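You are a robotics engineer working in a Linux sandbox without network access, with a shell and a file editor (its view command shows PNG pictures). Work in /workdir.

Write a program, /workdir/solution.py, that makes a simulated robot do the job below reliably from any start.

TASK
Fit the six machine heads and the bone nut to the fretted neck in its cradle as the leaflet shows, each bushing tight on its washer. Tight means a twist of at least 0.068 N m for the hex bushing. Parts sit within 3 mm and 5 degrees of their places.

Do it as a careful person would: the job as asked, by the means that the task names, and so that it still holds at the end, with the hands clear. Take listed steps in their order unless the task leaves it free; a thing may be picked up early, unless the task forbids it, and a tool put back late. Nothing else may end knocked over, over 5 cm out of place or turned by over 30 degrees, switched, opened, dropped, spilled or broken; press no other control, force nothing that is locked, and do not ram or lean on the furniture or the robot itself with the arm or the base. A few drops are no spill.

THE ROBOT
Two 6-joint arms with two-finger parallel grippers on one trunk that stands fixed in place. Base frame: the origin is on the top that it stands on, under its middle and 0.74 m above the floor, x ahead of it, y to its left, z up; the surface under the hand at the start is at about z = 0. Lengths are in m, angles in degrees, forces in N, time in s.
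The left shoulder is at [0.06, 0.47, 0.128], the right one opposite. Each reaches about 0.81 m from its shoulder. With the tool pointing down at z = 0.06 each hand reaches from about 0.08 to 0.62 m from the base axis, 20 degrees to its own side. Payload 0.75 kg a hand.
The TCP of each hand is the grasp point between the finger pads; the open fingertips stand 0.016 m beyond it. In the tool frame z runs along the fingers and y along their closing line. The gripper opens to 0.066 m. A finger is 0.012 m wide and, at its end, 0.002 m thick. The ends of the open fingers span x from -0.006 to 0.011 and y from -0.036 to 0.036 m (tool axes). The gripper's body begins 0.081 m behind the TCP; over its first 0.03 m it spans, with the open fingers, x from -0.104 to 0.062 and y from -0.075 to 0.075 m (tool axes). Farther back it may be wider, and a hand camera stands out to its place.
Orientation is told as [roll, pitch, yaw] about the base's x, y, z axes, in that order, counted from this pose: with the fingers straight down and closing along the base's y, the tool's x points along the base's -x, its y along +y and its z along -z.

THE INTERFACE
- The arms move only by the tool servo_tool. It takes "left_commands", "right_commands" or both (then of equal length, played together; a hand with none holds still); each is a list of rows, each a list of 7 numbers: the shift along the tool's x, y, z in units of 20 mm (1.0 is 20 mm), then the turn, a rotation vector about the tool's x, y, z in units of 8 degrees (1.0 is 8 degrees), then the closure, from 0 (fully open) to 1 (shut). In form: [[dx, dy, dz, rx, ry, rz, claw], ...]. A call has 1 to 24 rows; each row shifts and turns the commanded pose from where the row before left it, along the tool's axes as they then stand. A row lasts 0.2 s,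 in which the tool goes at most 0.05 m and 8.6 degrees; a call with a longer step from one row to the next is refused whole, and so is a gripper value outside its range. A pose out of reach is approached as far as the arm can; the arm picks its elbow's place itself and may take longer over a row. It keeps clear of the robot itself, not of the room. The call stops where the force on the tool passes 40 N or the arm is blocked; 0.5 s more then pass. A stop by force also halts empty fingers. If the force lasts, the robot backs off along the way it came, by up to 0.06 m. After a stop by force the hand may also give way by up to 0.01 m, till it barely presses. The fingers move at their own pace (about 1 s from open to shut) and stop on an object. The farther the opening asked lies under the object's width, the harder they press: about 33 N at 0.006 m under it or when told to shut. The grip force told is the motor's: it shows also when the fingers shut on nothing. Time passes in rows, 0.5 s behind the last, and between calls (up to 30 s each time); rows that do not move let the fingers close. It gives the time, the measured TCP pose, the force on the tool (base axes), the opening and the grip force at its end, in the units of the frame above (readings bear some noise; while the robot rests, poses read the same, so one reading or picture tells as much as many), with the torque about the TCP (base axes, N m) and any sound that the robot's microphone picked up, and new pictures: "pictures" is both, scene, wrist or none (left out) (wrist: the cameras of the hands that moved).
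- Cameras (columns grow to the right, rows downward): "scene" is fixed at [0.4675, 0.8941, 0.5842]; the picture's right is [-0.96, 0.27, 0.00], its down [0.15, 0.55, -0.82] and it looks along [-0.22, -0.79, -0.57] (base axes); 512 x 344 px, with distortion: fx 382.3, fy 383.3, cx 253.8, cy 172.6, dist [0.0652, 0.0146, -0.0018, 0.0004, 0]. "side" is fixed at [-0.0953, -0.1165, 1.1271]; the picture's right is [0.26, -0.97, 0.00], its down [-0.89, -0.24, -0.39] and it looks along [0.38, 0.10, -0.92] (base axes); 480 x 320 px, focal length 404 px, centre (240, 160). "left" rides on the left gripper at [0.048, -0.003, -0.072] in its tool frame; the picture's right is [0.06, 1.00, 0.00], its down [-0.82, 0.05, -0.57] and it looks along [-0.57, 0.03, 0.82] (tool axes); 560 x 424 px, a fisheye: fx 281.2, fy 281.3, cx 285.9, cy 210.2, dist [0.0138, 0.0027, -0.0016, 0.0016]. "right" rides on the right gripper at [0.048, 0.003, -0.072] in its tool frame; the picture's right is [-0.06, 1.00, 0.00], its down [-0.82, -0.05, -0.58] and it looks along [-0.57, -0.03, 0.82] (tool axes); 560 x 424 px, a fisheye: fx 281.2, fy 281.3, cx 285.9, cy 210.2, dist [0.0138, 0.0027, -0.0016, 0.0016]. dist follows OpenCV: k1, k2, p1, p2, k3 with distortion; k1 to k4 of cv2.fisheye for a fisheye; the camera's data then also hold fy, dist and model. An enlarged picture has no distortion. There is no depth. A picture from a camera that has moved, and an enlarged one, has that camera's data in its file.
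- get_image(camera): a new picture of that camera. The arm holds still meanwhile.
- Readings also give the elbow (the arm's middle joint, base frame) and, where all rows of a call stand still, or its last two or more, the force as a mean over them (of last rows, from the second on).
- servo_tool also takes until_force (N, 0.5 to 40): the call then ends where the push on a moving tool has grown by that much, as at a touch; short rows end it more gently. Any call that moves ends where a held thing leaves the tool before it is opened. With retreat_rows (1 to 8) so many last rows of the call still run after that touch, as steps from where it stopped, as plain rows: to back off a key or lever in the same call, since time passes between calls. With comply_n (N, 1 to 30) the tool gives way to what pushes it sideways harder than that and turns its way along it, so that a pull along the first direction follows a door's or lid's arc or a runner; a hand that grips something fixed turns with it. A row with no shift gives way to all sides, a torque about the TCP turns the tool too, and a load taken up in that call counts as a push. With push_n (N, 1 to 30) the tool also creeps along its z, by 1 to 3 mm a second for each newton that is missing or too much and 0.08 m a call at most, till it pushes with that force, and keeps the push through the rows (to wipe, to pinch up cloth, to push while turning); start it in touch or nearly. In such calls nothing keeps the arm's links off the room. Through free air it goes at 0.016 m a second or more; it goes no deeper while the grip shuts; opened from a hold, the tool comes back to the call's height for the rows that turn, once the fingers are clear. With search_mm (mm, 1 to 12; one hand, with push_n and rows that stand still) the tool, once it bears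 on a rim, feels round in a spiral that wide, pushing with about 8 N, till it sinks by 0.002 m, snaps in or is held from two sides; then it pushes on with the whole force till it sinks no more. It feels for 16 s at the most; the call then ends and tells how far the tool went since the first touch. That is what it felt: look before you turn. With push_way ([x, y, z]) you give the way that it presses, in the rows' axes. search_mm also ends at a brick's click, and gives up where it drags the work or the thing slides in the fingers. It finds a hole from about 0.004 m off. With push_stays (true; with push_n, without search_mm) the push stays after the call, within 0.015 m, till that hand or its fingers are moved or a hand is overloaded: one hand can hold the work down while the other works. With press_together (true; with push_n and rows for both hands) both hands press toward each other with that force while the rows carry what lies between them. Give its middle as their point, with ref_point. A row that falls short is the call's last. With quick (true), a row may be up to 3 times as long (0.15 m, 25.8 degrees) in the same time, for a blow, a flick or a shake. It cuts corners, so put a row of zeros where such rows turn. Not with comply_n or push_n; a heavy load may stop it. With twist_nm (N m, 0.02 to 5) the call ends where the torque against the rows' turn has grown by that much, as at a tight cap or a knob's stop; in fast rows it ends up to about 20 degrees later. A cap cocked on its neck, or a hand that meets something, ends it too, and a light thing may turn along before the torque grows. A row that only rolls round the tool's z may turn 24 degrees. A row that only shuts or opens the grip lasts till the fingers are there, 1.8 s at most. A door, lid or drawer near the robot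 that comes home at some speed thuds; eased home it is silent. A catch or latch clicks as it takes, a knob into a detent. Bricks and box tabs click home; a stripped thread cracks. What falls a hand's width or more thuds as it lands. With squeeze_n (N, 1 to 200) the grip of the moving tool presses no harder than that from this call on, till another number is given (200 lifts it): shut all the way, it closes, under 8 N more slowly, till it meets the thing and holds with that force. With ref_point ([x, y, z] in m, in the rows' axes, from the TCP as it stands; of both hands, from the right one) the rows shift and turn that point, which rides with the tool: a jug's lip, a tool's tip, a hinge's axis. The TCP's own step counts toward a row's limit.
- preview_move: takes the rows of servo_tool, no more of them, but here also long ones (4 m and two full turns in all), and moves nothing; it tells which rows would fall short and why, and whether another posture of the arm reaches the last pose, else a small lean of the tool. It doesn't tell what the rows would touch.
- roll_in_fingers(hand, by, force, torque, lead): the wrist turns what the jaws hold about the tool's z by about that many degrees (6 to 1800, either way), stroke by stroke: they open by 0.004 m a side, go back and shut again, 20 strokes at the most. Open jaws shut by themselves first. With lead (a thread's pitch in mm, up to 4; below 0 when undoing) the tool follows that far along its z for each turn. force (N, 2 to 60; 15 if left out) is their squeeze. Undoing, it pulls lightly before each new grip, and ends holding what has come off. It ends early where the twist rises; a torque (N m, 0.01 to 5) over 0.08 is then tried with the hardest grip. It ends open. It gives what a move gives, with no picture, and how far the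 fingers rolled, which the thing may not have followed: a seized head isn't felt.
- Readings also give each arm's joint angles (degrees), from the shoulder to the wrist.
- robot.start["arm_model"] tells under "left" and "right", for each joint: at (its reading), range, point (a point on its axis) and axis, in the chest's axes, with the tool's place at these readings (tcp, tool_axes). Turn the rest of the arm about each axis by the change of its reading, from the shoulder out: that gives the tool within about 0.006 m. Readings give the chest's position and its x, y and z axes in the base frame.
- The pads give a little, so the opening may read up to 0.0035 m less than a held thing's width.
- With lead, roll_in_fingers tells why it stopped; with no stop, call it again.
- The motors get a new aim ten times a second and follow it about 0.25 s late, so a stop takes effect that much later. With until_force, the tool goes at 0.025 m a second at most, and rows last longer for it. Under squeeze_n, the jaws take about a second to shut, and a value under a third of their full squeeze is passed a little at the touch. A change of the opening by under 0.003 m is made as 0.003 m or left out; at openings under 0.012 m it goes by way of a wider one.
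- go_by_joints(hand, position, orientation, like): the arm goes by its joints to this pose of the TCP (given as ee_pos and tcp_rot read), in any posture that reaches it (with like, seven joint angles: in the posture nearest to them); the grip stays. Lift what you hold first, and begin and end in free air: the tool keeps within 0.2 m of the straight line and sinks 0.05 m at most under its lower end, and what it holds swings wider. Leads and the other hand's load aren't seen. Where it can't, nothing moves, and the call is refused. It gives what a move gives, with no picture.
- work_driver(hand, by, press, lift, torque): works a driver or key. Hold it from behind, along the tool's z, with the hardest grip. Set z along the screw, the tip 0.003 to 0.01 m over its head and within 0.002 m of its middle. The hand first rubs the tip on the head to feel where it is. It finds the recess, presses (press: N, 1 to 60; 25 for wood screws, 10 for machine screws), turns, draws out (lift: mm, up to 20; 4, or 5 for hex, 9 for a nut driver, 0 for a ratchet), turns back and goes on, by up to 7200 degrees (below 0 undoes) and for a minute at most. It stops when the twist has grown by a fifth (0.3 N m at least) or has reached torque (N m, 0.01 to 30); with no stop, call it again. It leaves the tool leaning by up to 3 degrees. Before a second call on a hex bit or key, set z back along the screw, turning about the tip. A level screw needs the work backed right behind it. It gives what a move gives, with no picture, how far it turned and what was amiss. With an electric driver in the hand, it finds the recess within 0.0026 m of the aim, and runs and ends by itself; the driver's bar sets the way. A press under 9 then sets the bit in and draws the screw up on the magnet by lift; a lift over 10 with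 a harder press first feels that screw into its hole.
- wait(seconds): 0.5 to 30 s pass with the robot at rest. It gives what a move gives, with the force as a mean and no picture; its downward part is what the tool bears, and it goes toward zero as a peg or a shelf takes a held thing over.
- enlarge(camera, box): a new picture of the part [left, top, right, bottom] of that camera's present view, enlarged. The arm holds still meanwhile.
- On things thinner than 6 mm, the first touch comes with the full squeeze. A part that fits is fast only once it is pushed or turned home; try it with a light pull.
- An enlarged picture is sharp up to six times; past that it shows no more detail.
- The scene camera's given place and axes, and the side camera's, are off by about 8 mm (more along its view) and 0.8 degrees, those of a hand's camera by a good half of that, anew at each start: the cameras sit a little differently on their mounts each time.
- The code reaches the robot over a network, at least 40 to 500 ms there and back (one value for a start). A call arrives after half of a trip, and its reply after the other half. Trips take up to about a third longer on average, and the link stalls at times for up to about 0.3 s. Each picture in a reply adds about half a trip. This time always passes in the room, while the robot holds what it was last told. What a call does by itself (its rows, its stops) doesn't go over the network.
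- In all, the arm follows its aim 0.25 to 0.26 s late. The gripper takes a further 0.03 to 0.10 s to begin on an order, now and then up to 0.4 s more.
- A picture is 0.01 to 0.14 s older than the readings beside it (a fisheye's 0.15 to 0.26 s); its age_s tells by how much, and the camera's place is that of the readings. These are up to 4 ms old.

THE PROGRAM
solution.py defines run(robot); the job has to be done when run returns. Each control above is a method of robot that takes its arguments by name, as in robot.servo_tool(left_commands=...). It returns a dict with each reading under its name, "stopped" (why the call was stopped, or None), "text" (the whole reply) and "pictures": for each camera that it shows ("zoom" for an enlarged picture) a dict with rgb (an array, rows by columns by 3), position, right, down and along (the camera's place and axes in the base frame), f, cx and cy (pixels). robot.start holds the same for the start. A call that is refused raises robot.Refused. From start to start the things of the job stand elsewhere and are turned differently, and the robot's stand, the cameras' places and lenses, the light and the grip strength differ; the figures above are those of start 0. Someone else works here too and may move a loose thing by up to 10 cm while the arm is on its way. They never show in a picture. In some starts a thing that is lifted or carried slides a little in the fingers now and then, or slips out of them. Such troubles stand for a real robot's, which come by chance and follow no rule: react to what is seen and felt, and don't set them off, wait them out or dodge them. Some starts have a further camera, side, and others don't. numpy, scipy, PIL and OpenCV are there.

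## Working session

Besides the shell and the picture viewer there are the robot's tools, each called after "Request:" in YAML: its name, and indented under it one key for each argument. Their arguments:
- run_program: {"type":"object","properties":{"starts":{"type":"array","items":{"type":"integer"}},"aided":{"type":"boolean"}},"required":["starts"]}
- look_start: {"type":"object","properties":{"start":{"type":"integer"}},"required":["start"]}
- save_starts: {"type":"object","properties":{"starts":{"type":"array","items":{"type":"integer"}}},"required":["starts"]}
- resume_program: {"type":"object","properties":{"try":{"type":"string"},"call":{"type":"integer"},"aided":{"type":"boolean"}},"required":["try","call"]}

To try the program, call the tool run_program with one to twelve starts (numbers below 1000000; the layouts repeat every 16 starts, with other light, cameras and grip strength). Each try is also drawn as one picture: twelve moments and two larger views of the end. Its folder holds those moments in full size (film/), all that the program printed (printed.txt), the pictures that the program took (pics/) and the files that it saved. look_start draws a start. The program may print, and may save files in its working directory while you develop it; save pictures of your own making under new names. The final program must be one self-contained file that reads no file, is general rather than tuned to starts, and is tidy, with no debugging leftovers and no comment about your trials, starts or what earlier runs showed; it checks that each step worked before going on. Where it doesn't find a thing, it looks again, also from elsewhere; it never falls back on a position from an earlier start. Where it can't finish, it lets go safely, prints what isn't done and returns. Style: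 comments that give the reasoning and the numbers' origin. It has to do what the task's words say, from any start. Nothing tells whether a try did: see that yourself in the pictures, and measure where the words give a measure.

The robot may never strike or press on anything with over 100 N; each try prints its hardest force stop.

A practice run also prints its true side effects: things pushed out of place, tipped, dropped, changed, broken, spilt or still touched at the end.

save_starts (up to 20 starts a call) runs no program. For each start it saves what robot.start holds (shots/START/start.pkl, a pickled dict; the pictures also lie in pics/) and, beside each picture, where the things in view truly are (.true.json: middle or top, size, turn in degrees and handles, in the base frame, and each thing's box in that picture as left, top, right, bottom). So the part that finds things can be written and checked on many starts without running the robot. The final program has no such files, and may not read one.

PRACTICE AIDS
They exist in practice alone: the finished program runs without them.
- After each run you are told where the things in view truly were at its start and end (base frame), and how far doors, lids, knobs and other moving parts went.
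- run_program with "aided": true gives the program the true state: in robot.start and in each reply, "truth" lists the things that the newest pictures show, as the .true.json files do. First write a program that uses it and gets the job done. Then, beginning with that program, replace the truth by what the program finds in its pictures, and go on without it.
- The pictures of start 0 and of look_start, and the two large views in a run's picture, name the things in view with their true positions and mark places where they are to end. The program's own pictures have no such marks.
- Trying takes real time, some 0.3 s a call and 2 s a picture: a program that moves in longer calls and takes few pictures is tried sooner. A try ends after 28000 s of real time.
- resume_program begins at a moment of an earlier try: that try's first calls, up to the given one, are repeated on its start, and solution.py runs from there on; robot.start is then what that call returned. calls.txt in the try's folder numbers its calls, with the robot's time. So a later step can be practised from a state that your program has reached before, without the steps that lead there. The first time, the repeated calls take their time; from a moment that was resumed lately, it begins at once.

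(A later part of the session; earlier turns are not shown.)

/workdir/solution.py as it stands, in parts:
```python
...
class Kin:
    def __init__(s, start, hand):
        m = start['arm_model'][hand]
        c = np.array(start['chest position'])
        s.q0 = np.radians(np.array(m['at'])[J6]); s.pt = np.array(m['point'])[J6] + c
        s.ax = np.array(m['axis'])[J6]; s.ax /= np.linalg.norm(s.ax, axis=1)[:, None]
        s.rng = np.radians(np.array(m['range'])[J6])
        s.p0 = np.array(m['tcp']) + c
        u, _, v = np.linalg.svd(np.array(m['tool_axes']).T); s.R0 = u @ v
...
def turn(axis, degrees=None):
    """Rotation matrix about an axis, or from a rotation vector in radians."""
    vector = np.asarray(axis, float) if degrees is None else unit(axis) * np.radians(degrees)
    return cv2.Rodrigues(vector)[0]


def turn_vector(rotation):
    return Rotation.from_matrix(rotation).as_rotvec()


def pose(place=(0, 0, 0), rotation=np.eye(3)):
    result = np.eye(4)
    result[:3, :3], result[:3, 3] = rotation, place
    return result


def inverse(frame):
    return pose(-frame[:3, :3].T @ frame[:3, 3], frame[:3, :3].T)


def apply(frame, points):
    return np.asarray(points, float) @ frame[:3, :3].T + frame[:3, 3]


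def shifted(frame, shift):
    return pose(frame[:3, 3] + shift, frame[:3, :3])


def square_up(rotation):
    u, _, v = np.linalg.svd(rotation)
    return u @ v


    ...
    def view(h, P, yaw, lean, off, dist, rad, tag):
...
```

```bash
cd /workdir; cat > dev/mont.py <<'EOF'
import cv2, numpy as np
def mont(ims, out='/workdir/tmp/a.png', cols=3, size=None, labels=None, rgb=True):
    ims=[np.ascontiguousarray(i[:,:,::-1] if rgb else i) for i in ims]
    h=max(i.shape[0] for i in ims); w=max(i.shape[1] for i in ims)
    rows=(len(ims)+cols-1)//cols; o=np.zeros((rows*h,cols*w,3),np.uint8)
    for k,i in enumerate(ims):
        if labels: i=i.copy(); cv2.putText(i,str(labels[k]),(4,22),0,0.7,(0,255,255),2)
        o[k//cols*h:k//cols*h+i.shape[0],k%cols*w:k%cols*w+i.shape[1]]=i
    if size: o=cv2.resize(o,None,fx=size,fy=size,interpolation=cv2.INTER_AREA)
    cv2.imwrite(out,o)
EOF
grep STOP runs/006_start0/printed.txt; python3 -c "
import sys; sys.path.insert(0,'dev')
from mont import *
import pickle
L=pickle.load(open('runs/006_start0/log.pkl','rb'))
print([(i,l['tag']) for i,l in enumerate(L)])
mont([l['pic']['rgb'] for l in L[:8]],'tmp/a.png',4,0.7)
mont([l['pic']['rgb'] for l in L[8:18]],'tmp/b.png',4,0.8,labels=range(8,18))
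print([l['read']['left_grip_width'] for l in L[:8]])
"
```

```text
[(0, 'open'), (1, 'open'), (2, 'claw0.5'), (3, 'claw0.5'), (4, 'claw0.8'), (5, 'claw0.8'), (6, 'claw1'), (7, 'claw1'), (8, 'head'), (9, 'head'), (10, 'head'), (11, 'head'), (12, 'washer'), (13, 'washer'), (14, 'strip'), (15, 'bush'), (16, 'bush'), (17, 'bush'), (18, 'nest'), (19, 'nest'), (20, 'nest'), (21, 'nest'), (22, 'pocket'), (23, 'headstock'), (24, 'headstock'), (25, 'slot'), (26, 'slot'), (27, 'slot'), (28, 'nut'), (29, 'rest'), (30, 'rest'), (31, 'rest'), (32, 'heelblock'), (33, 'heelblock'), (34, 'heelblock'), (35, 'heel'), (36, 'heel'), (37, 'heel')]
[0.066, 0.066, 0.0329, 0.0329, 0.013, 0.013, 0.0, 0.0]
```

View /workdir/tmp/a.png

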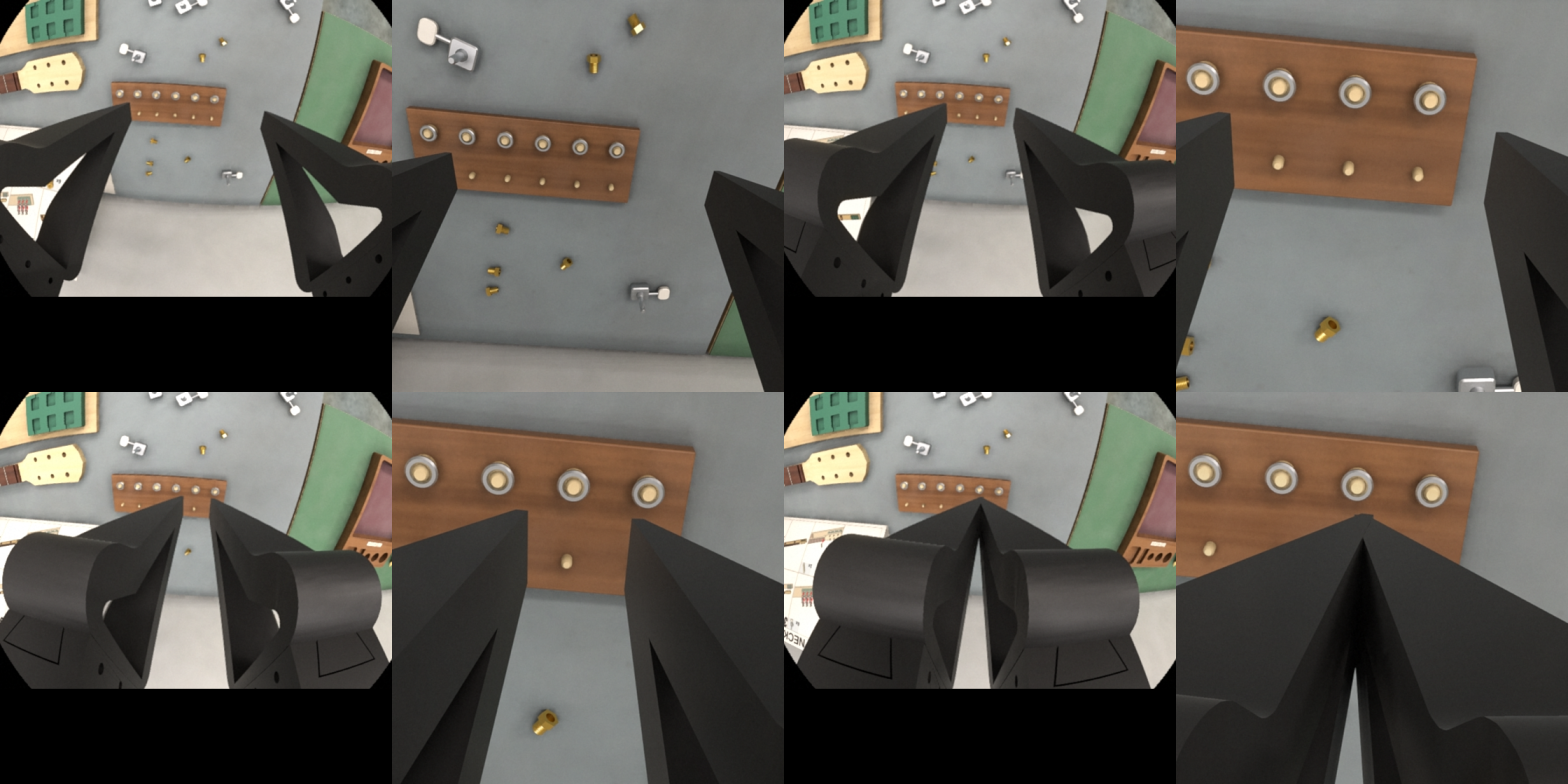

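View /workdir/tmp/b.png

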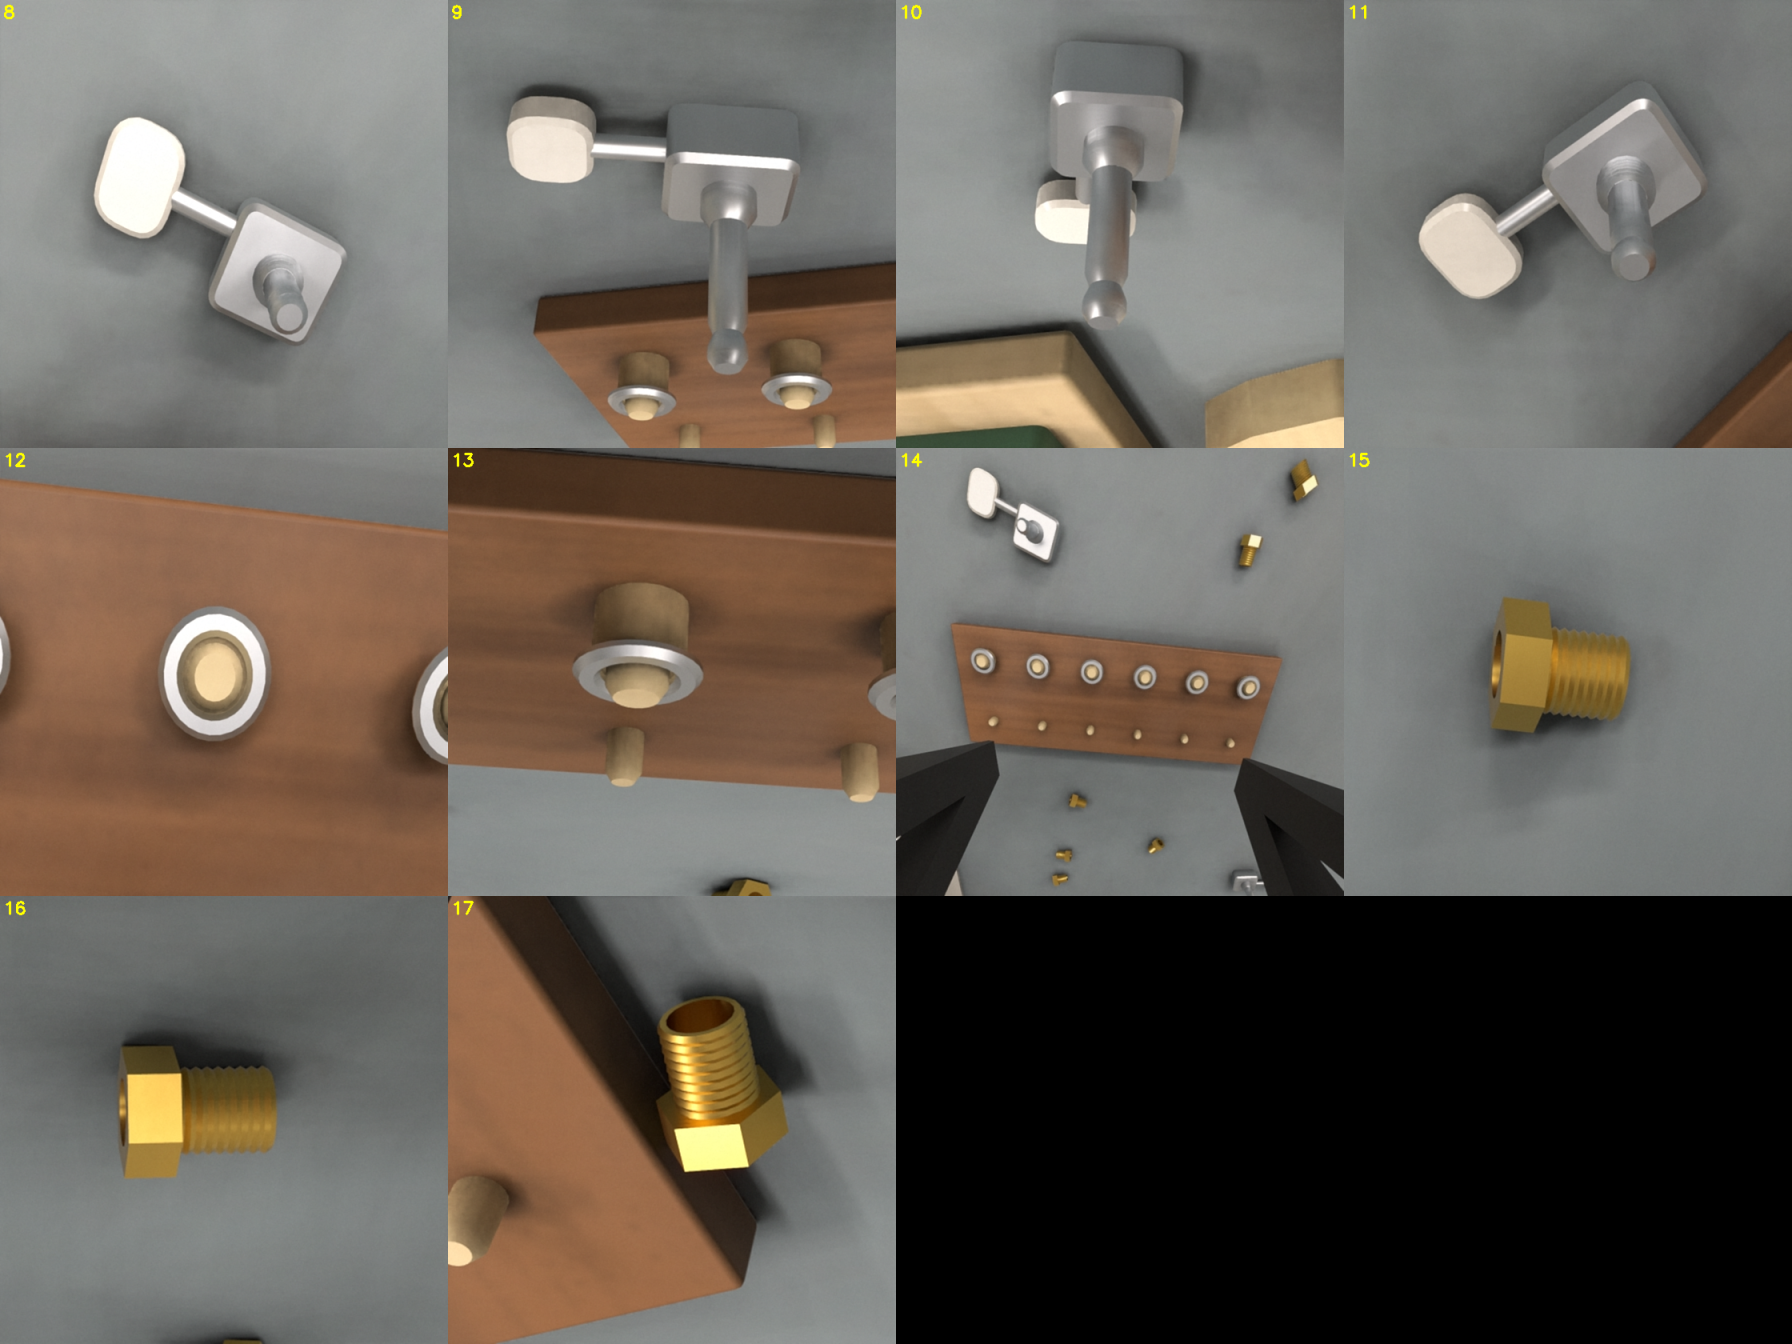

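```bash
cd /workdir; python3 -c "
import sys; sys.path.insert(0,'dev')
from mont import *
import pickle
L=pickle.load(open('runs/006_start0/log.pkl','rb'))
mont([l['pic']['rgb'] for l in L[18:29]],'tmp/a.png',4,0.8,labels=range(18,29))
mont([l['pic']['rgb'] for l in L[29:38]],'tmp/b.png',3,0.7,labels=range(29,38))
"
```

```text
(no output)
```

View /workdir/tmp/a.png

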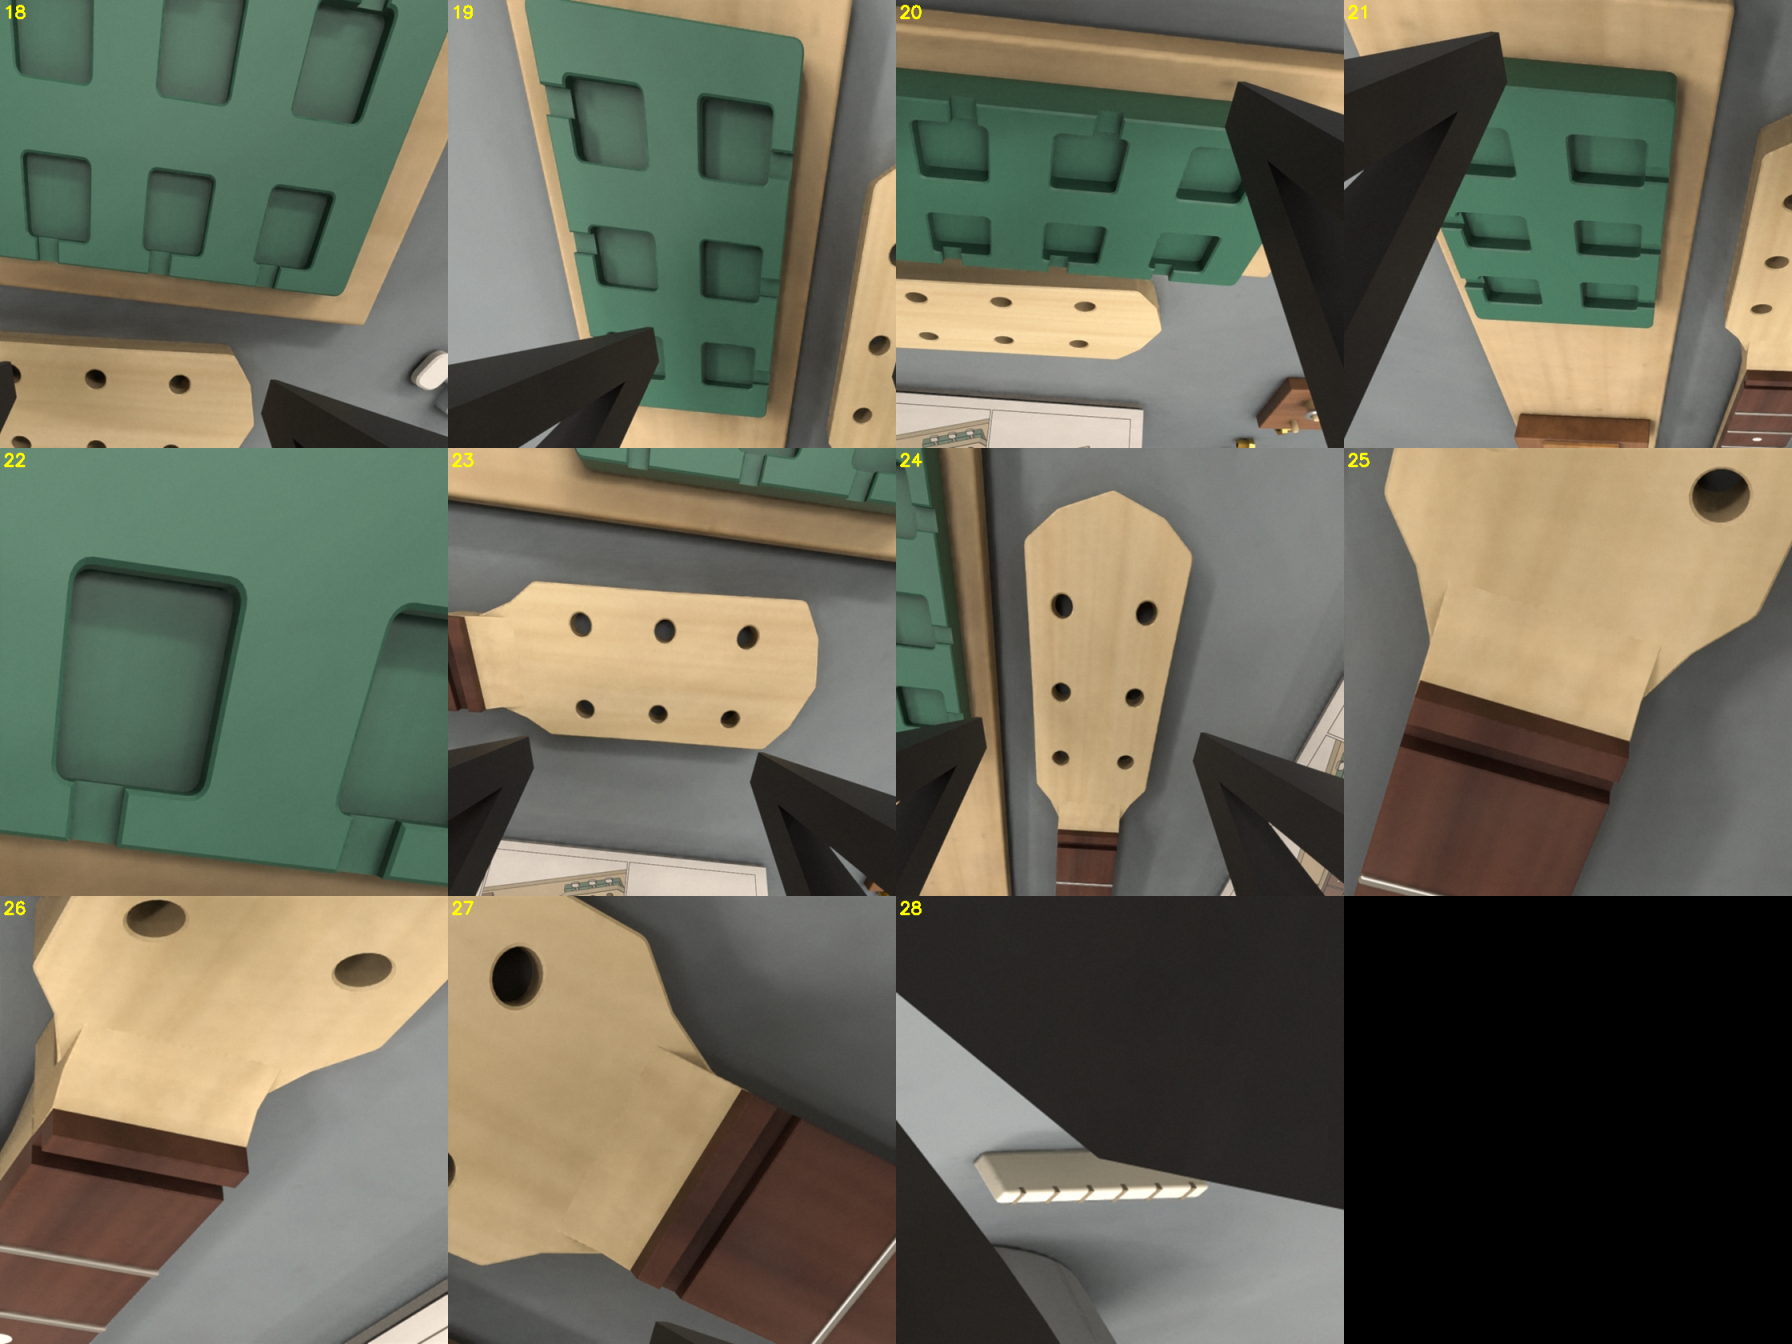

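View /workdir/tmp/b.png

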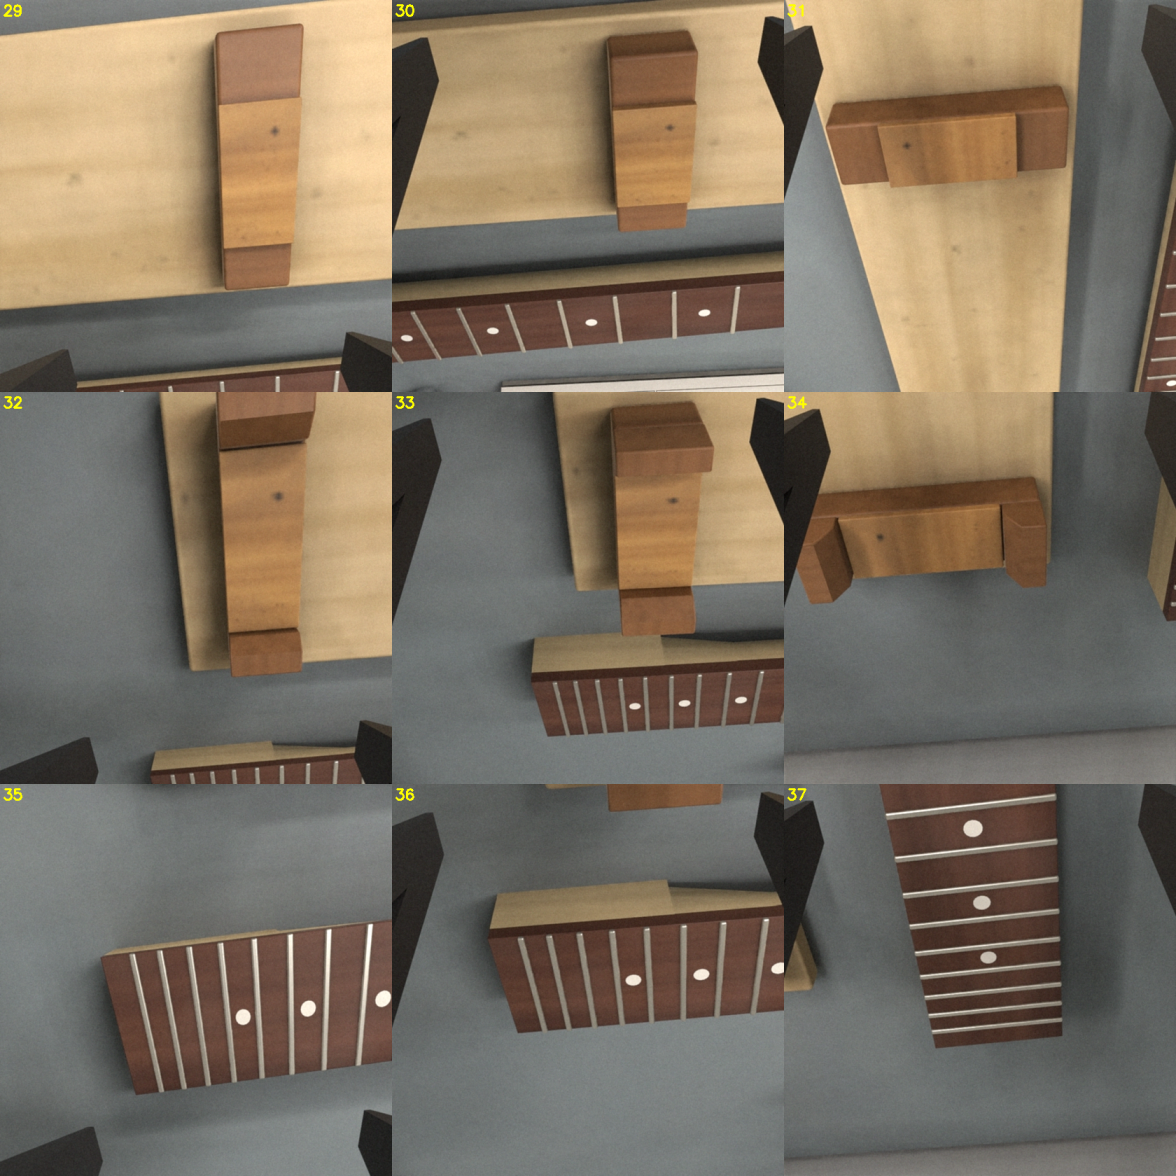

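```bash
cd /workdir
cat > dev/b_vision.py <<'EOF'


# ---------------------------------------------------------------- pictures and shapes

class View:
    """One picture with its lens, and the camera's pose in the frame that the caller works in."""

    def __init__(self, picture, frame=None):
        self.rgb = np.asarray(picture["rgb"])
        self.told = pose(1000 * np.asarray(picture["position"]),
                         square_up(np.array([picture["right"], picture["down"], picture["along"]]).T))
        self.frame = self.told if frame is None else frame
        self.focal = np.array([picture["f"], picture.get("fy", picture["f"])])
        self.centre = np.array([picture["cx"], picture["cy"]])
        self.fisheye = picture.get("model") == "fisheye"
        self.dist = np.asarray(picture.get("dist", np.zeros(4)), float)
        self.size = np.array(self.rgb.shape[1::-1])
        self.blurred = {}

    def pixels(self, local):
        """Pixels of points given in the camera's own axes."""
        local = np.asarray(local, float)
        if self.fisheye:
            side = np.hypot(local[..., 0], local[..., 1]) + 1e-9
            angle = np.arctan2(side, local[..., 2])
            flat = local[..., :2] * (angle * np.polyval(np.r_[self.dist[::-1], 1], angle ** 2) / side)[..., None]
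        else:
            flat = local[..., :2] / np.maximum(local[..., 2:], 1e-3)
        return flat * self.focal + self.centre

    def project(self, points):
        return self.pixels(apply(inverse(self.frame), points))

    def rays(self, pixels):
        flat = (np.asarray(pixels, float) - self.centre) / self.focal
        if self.fisheye:
            bent = np.linalg.norm(flat, axis=-1, keepdims=True) + 1e-9
            angle = bent
            for _ in range(4):
                angle = bent / np.polyval(np.r_[self.dist[::-1], 1], angle ** 2)
            local = np.concatenate([flat / bent * np.sin(angle), np.cos(angle)], axis=-1)
        else:
            local = np.concatenate([flat, np.ones_like(flat[..., :1])], axis=-1)
        return local / np.linalg.norm(local, axis=-1, keepdims=True) @ self.frame[:3, :3].T

    def on_level(self, pixels, height):
        rays, eye = self.rays(pixels), self.frame[:3, 3]
        return eye + rays * (height - eye[2]) / np.minimum(rays[..., 2:], -1e-3)

    def holds(self, pixels, margin=0):
        return np.all((pixels >= margin) & (pixels <= self.size - 1 - margin), axis=-1)

    def tones(self, blur):
        """Log colours: an edge then has the same step under any exposure."""
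        if blur not in self.blurred:
            self.blurred[blur] = cv2.GaussianBlur(np.log(self.rgb.astype(np.float32) + 25), (0, 0), blur)
        return self.blurred[blur]


def sample(image, pixels):
    pixels = np.asarray(pixels, np.float32)
    flat = pixels.reshape(pixels.shape[0], -1, 2)
    values = cv2.remap(image, flat[..., 0], flat[..., 1], cv2.INTER_LINEAR, borderMode=cv2.BORDER_REPLICATE)
    return values.reshape(pixels.shape[:-1] + image.shape[2:])


def circle(radius, height, at=(0, 0), sides=32):
    angle = np.arange(sides) * 2 * np.pi / sides
    return np.c_[at[0] + radius * np.cos(angle), at[1] + radius * np.sin(angle), np.full(sides, float(height))]


def oblong(half_x, half_y, radius, height, at=(0, 0)):
    """Outline of a rectangle with rounded corners."""
    steps = np.linspace(0, np.pi / 2, 6) if radius else np.zeros(1)
    corners = [np.c_[sx * (half_x - radius) + radius * np.cos(steps + k * np.pi / 2),
                     sy * (half_y - radius) + radius * np.sin(steps + k * np.pi / 2)]
               for k, (sx, sy) in enumerate([(1, 1), (-1, 1), (-1, -1), (1, -1)])]
    outline = np.vstack(corners) + at
    return np.c_[outline, np.full(len(outline), float(height))]


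class Solid:
    """The convex body between two outlines with equally many corners."""

    def __init__(self, low, high):
        self.low, self.high = np.asarray(low, float), np.asarray(high, float)
        self.middle = (self.low.mean(0) + self.high.mean(0)) / 2
        ahead = np.roll(self.low + self.high, -1, 0) - (self.low + self.high)
        normals = [np.cross(ahead, self.high - self.low)]
        normals += [np.cross(ring - ring.mean(0), np.roll(ring, -1, 0) - ring.mean(0)).sum(0)[None]
                    for ring in (self.low, self.high)]
        self.normals = np.vstack(normals)
        self.normals /= np.linalg.norm(self.normals, axis=1, keepdims=True)
        anchors = np.vstack([self.low, self.low[:1], self.high[:1]])
        self.normals *= np.sign(np.sum((anchors - self.middle) * self.normals, axis=1))[:, None]
        self.limits = np.sum(anchors * self.normals, axis=1)

    def moved(self, frame):
        return Solid(apply(frame, self.low), apply(frame, self.high))

    def hides(self, points, eye, grow=-0.03):
        """Which of the lines of sight from the points to the eye pass through the body."""
        room = self.limits + grow - points @ self.normals.T
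        rate = (eye - points) @ self.normals.T
        reach = room / np.where(np.abs(rate) < 1e-9, 1e-9, rate)
        enter = np.where(rate <= -1e-9, reach, 0).max(1)
        leave = np.where(rate > -1e-9, reach, 1).min(1)
        return enter < leave

    def clearance(self, points):
        """A lower bound of the points' distance from the body, below 0 inside it."""
        return (points @ self.normals.T - self.limits).max(-1)

    def upright_edges(self, eye):
        """The edges between the outlines that show: sharp ones and those on the silhouette."""
        sides, facing = self.normals[:-2], self.normals[:-2] @ eye > self.limits[:-2]
        sharp = np.sum(sides * np.roll(sides, 1, 0), axis=1) < np.cos(np.radians(28))
        chosen = sharp | (facing != np.roll(facing, 1))
        return np.stack([self.low[chosen], self.high[chosen]], axis=1)


def segments(line, closed=True):
    line = np.asarray(line, float)
    pairs = np.stack([line, np.roll(line, -1, 0)], axis=1)
    return pairs if closed else pairs[:-1]


class Shape:
    """What a part shows of itself: solids, which also hide what is behind them, and lines on their surface."""

    def __init__(self, solids=(), lines=(), blocks=()):
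        self.solids, self.lines, self.blocks = list(solids), list(lines), list(blocks)

    def stack(self, outlines, drawn=None):
        """Adds the solids between successive outlines; drawn tells which outlines are edges (all, if left out)."""
        self.solids += [Solid(a, b) for a, b in zip(outlines, outlines[1:])]
        self.lines += [segments(ring) for k, ring in enumerate(outlines) if drawn is None or k in drawn]
        return self

    def moved(self, frame):
        return Shape([s.moved(frame) for s in self.solids], [apply(frame, line) for line in self.lines],
                     [s.moved(frame) for s in self.blocks])

    def __add__(self, other):
        return Shape(self.solids + other.solids, self.lines + other.lines, self.blocks + other.blocks)

    def bodies(self):
        return self.solids + self.blocks

    def corners(self):
        return np.vstack([line.reshape(-1, 3) for line in self.lines])

    def edges(self, eye, step):
        """Points about step apart on the edges that the eye sees, and the edges' directions there."""
        pairs = np.vstack(self.lines + [solid.upright_edges(eye) for solid in self.solids])
        along = pairs[:, 1] - pairs[:, 0]
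        length = np.linalg.norm(along, axis=1) + 1e-9
        ends = np.cumsum(length)
        marks = np.arange(step / 2, ends[-1], step)
        index = np.searchsorted(ends, marks)
        points = pairs[index, 1] - along[index] * ((ends[index] - marks) / length[index])[:, None]
        seen = np.ones(len(points), bool)
        for solid in self.bodies():
            seen[seen] = ~solid.hides(points[seen], eye)
        return points[seen], (along / length[:, None])[index[seen]]


# ---------------------------------------------------------------- fitting a shape's edges to pictures

EDGE_STEP = 0.035  # the least step in log colour that counts as an edge; the grain makes about 0.01


class Trace:
    """The visible edge points of a shape in one view, and the edges of the picture found across them."""

    def __init__(self, view, shape, frame, screens, spacing=7.0):
        self.view = view
        eye = view.frame[:3, 3]
        local_eye = apply(inverse(frame), eye)
        self.scale = view.focal[0] / np.linalg.norm(local_eye - shape.corners().mean(0))  # pixels a mm
        points, along = shape.edges(local_eye, spacing / self.scale)
        world = apply(frame, points)
        keep = view.holds(view.project(world), 4) & (apply(inverse(view.frame), world)[:, 2] > 20)
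        for solid in screens:
            keep[keep] = ~solid.hides(world[keep], eye, grow=0.4)
        points, along, world = points[keep], along[keep], world[keep]
        self.pixels = view.project(world)
        tangent = view.project(apply(frame, points + 0.05 * along)) - self.pixels
        length = np.linalg.norm(tangent, axis=1)
        keep = length > 0.01 * self.scale  # an edge seen end on tells nothing
        self.points, self.pixels = points[keep], self.pixels[keep]
        self.tangent = tangent[keep] / length[keep, None]
        self.normal = self.tangent[:, ::-1] * [1, -1]

    def search(self, reach):
        """Keeps the offsets and strengths of the three best edges within reach pixels across each point."""
        stride = max(0.5, reach / 16)
        blur = float(np.clip(round(stride * 2) / 2, 1.0, 3.0))
        offsets = np.arange(-18, 19) * stride
        spots = (self.pixels[:, None, None] + offsets[None, :, None, None] * self.normal[:, None, None]
                 + np.array([-2.5, 0, 2.5])[None, None, :, None] * self.tangent[:, None, None])
        profile = sample(self.view.tones(blur), spots).mean(2)
        slope = np.linalg.norm(profile[:, 2:] - profile[:, :-2], axis=2) / (2 * stride) * 1.8 * np.hypot(blur, 1)
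        before, here, after = slope[:, :-2], slope[:, 1:-1], slope[:, 2:]
        peak = np.where((here >= before) & (here > after), here, 0)
        place = offsets[2:-2] + stride * np.clip((after - before) / (4 * here - 2 * before - 2 * after + 1e-9), -1, 1)
        best = np.argsort(-np.minimum(peak, 0.25) * np.exp(-(place / reach) ** 2) - 0.01 * peak, axis=1)[:, :3]
        self.offsets, self.strength = np.take_along_axis(place, best, 1), np.take_along_axis(peak, best, 1)

    def misses(self, frame):
        """Each point's distance in pixels from its likeliest edge, and that edge's weight."""
        moved = np.sum((self.view.project(apply(frame, self.points)) - self.pixels) * self.normal, axis=1)
        weight = np.clip((self.strength - 0.5 * EDGE_STEP) / (3 * EDGE_STEP), 0, 1)
        miss = moved[:, None] - self.offsets
        best = np.argmin((np.abs(miss) + 1.0) / (weight + 1e-3), axis=1)[:, None]
        return np.take_along_axis(miss, best, 1)[:, 0], np.take_along_axis(weight, best, 1)[:, 0]

    def rates(self, frame, pivot):
        """How the points' distances change with a shift of the part and a turn about the pivot."""
        world = apply(frame, self.points)
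        here = self.view.project(world)
        shift = np.stack([np.sum((self.view.project(world + 0.01 * axis) - here) * self.normal, axis=1) / 0.01
                          for axis in (X, Y, Z)], axis=1)
        return np.c_[shift, np.cross(world - pivot, shift)]

    def best_shift(self, reach):
        """The shift in the picture, up to reach pixels, that lays most points on edges, and their share."""
        stride = max(1.5, reach / 22)
        blur = float(np.clip(round(stride), 1.0, 4.0))
        tones = self.view.tones(blur)
        slope = np.dstack([cv2.Sobel(tones, cv2.CV_32F, dx, 1 - dx) for dx in (1, 0)]) / 8 * 1.8 * np.hypot(blur, 1)
        line = np.arange(-reach, reach + stride / 2, stride)
        shifts = np.stack(np.meshgrid(line, line), axis=-1).reshape(-1, 2)
        some = slice(None, None, max(1, len(self.pixels) // 160))
        spots = self.pixels[some, None] + shifts[None]
        across = (sample(np.ascontiguousarray(slope[..., :3]), spots), sample(np.ascontiguousarray(slope[..., 3:]), spots))
        normal, tangent = self.normal[some, None], self.tangent[some, None]
        square = np.linalg.norm(across[0] * normal[..., :1] + across[1] * normal[..., 1:], axis=2)
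        askew = np.linalg.norm(across[0] * tangent[..., :1] + across[1] * tangent[..., 1:], axis=2)
        score = (np.tanh(np.maximum(square - askew, 0) / (3 * EDGE_STEP)) * self.view.holds(spots)).mean(0)
        best = np.argmax(score * (1 - 0.15 * np.sum(shifts ** 2, axis=1) / reach ** 2))
        return shifts[best], score[best]


class Fit:
    def __init__(self, frame, share=0.0, count=0, spread=None):
        self.frame, self.share, self.count = frame, share, count
        self.spread = np.eye(6) * 1e4 if spread is None else spread  # covariance of shift and turn


def fit(views, shape, guess, slack, screens=None, hunt=0.0, reach=1.5, start=None):
    """The pose of a shape that lays its edges on those of the pictures.

    slack: how far the guess may be off, as three mm and three degrees along the work axes.
    screens: for each view, the solids that may hide the shape. hunt, reach: mm of the coarse and the fine search.
    """
    screens = screens or [[] for _ in views]
    middle = shape.corners().mean(0)
    firmness = np.diag(1 / np.r_[slack[:3], np.radians(slack[3:])] ** 2)
    frame = guess if start is None else start
    if hunt:
        trace = Trace(views[0], shape, frame, screens[0])
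        if len(trace.points) < 12:
            return Fit(frame)
        shift, _ = trace.best_shift(hunt * trace.scale)
        eye, spot = views[0].frame[:3, 3], trace.pixels.mean(0)
        frame = shifted(frame, (views[0].rays(spot + shift) - views[0].rays(spot))
                        * np.linalg.norm(apply(frame, trace.points.mean(0)) - eye))
    for stage in (1.0, 0.6, 0.35, 0.2, 0.0):
        traces = [Trace(view, shape, frame, screen) for view, screen in zip(views, screens)]
        traces = [trace for trace in traces if len(trace.points) >= 6]
        if not traces:
            return Fit(frame)
        widths = [max(4.0, stage * reach * trace.scale) for trace in traces]
        for trace, width in zip(traces, widths):
            trace.search(1.5 * width)
        for _ in range(4):
            pivot = apply(frame, middle)
            off = np.r_[pivot - apply(guess, middle), turn_vector(frame[:3, :3] @ guess[:3, :3].T)]
            matrix, pull, near = firmness.copy(), firmness @ off, []
            for trace, width in zip(traces, widths):
                miss, weight = trace.misses(frame)
                near.append((np.abs(miss) < 1.6) * np.minimum(1, 3 * weight))
                # Neighbouring points err together, so each counts as if it were 1.5 pixels unsure at best.
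                weight = weight / (1 + (miss / (0.25 * width)) ** 2) ** 2 / (0.375 * width) ** 2
                rates = trace.rates(frame, pivot)
                matrix += rates.T @ (rates * weight[:, None])
                pull += rates.T @ (miss * weight)
            step = -np.linalg.solve(matrix, pull)
            swing = turn(step[3:])
            frame = pose(pivot + step[:3] + swing @ (frame[:3, 3] - pivot), swing @ frame[:3, :3])
    near = np.concatenate(near)
    return Fit(frame, near.mean(), len(near), np.linalg.inv(matrix))
EOF
cat > dev/dbg.py <<'EOF'
import sys, pickle, glob, time
sys.path.insert(0,'/workdir/dev')
from mont import mont
import numpy as np
np.set_printoptions(precision=2, suppress=True, linewidth=170)
for _f in sorted(glob.glob('/workdir/dev/[a-y]_*.py')): exec(compile(open(_f).read(), _f, 'exec'))
def draw(view, items, screens=(), zoom=1, im=None):
    im = cv2.resize(view.rgb, None, fx=zoom, fy=zoom, interpolation=cv2.INTER_CUBIC) if im is None else im
    for k,(shape, frame) in enumerate(items):
        t = Trace(view, shape, frame, screens, 5.0/zoom)
        for p in t.pixels: cv2.circle(im, tuple(np.round(((p+0.5)*zoom-0.5)*16).astype(int)), 10, [(255,0,0),(0,80,255),(255,0,255)][k%3], -1, cv2.LINE_AA, 4)
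    return im
def rectify(view, frame, x0, x1, y0, y1, z, res=8, grid=10):
    xs=np.arange(x0,x1,1/res); ys=np.arange(y1,y0,-1/res)
    P=np.stack([*np.meshgrid(xs,ys),np.full((len(ys),len(xs)),float(z))],-1)
    px=view.project(apply(frame,P)).astype(np.float32)
    im=cv2.remap(view.rgb,px[...,0],px[...,1],cv2.INTER_CUBIC)
    if grid:
        for x in np.arange(np.ceil(x0/grid)*grid,x1,grid):
            for y in np.arange(np.ceil(y0/grid)*grid,y1,grid): cv2.circle(im,(int(round((x-x0)*res)),int(round((y1-y)*res))),1,(255,0,0),-1)
            cv2.putText(im,'%g'%x,(int((x-x0)*res)-8,12),0,0.4,(255,255,0))
        for y in np.arange(np.ceil(y0/grid)*grid,y1,grid): cv2.putText(im,'%g'%y,(0,int((y1-y)*res)+4),0,0.4,(255,255,0))
    return im
def measure(views, frames, make, g, free, screens=None, rounds=(6,4,3,3), verbose=True):
    """joint fit of geometry g (dict) and one pose per view"""
    from scipy.optimize import least_squares
    g=dict(g); frames=list(frames); screens=screens or [[]]*len(views)
    for w in rounds:
        sh=make(g); rows=[]; rhs=[]; nv=len(views)
        for k,(v,f) in enumerate(zip(views,frames)):
            t=Trace(v,sh,f,screens[k],4.0); t.search(1.5*w); m,wt=t.misses(f)
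            wt=np.sqrt(wt/(1+(m/(0.3*w))**2)**2)
            eye=apply(inverse(f),v.frame[:3,3])
            def pairs(s): return np.vstack(s.lines+[np.stack([so.low,so.high],1) for so in s.solids])
            pa=pairs(sh); d=pa[:,1]-pa[:,0]; u=np.clip(np.einsum('nmk,mk->nm',t.points[:,None]-pa[None,:,0],d)/((d*d).sum(1)+1e-12),0,1)
            idx=np.argmin(np.linalg.norm(pa[None,:,0]+u[...,None]*d[None]-t.points[:,None],axis=2),1); u=u[np.arange(len(idx)),idx][:,None]
            R=t.rates(f,f[:3,3]); J=np.zeros((len(m),len(free)+6*nv)); J[:,len(free)+6*k:len(free)+6*k+6]=R
            for j,n in enumerate(free):
                pb=pairs(make({**g,n:g[n]+0.01}))-pa
                J[:,j]=np.sum(((pb[idx,0]*(1-u)+pb[idx,1]*u)@f[:3,:3].T)*R[:,:3],1)/0.01
            rows.append(J*wt[:,None]); rhs.append(m*wt)
        J=np.vstack(rows); r=np.concatenate(rhs); H=J.T@J+np.diag([1.]*len(free)+[0.01,0.01,0.01,10,10,10]*nv)
        s=-np.linalg.solve(H,J.T@r); sd=np.sqrt(np.diag(np.linalg.inv(H)))
        for j,n in enumerate(free): g[n]+=s[j]
        for k in range(nv):
            d=s[len(free)+6*k:][:6]; frames[k]=pose(frames[k][:3,3]+d[:3],turn(d[3:])@frames[k][:3,:3])
    if verbose: print(' '.join('%s=%.2f(%.2f)'%(n,g[n],sd[j]) for j,n in enumerate(free)),'rms %.2f'%np.sqrt((r**2).mean()))
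    return g,frames
EOF
cat > tmp/a.py <<'EOF'
exec(open('/workdir/dev/dbg.py').read())
L=pickle.load(open('runs/006_start0/log.pkl','rb'))
ims=[]
v=View(L[23]['pic']); ims.append(rectify(v,pose((410,20,0)),-60,60,-110,110,15,4))
v=View(L[19]['pic']); ims.append(rectify(v,pose((305,55,0)),-60,60,-110,110,22,4))
v=View(L[8]['pic']); ims.append(rectify(v,pose((375,199,0)),-40,40,-70,40,10,8,5))
mont(ims,cols=3)
EOF
python3 tmp/a.py
```

```text
(no output)
```

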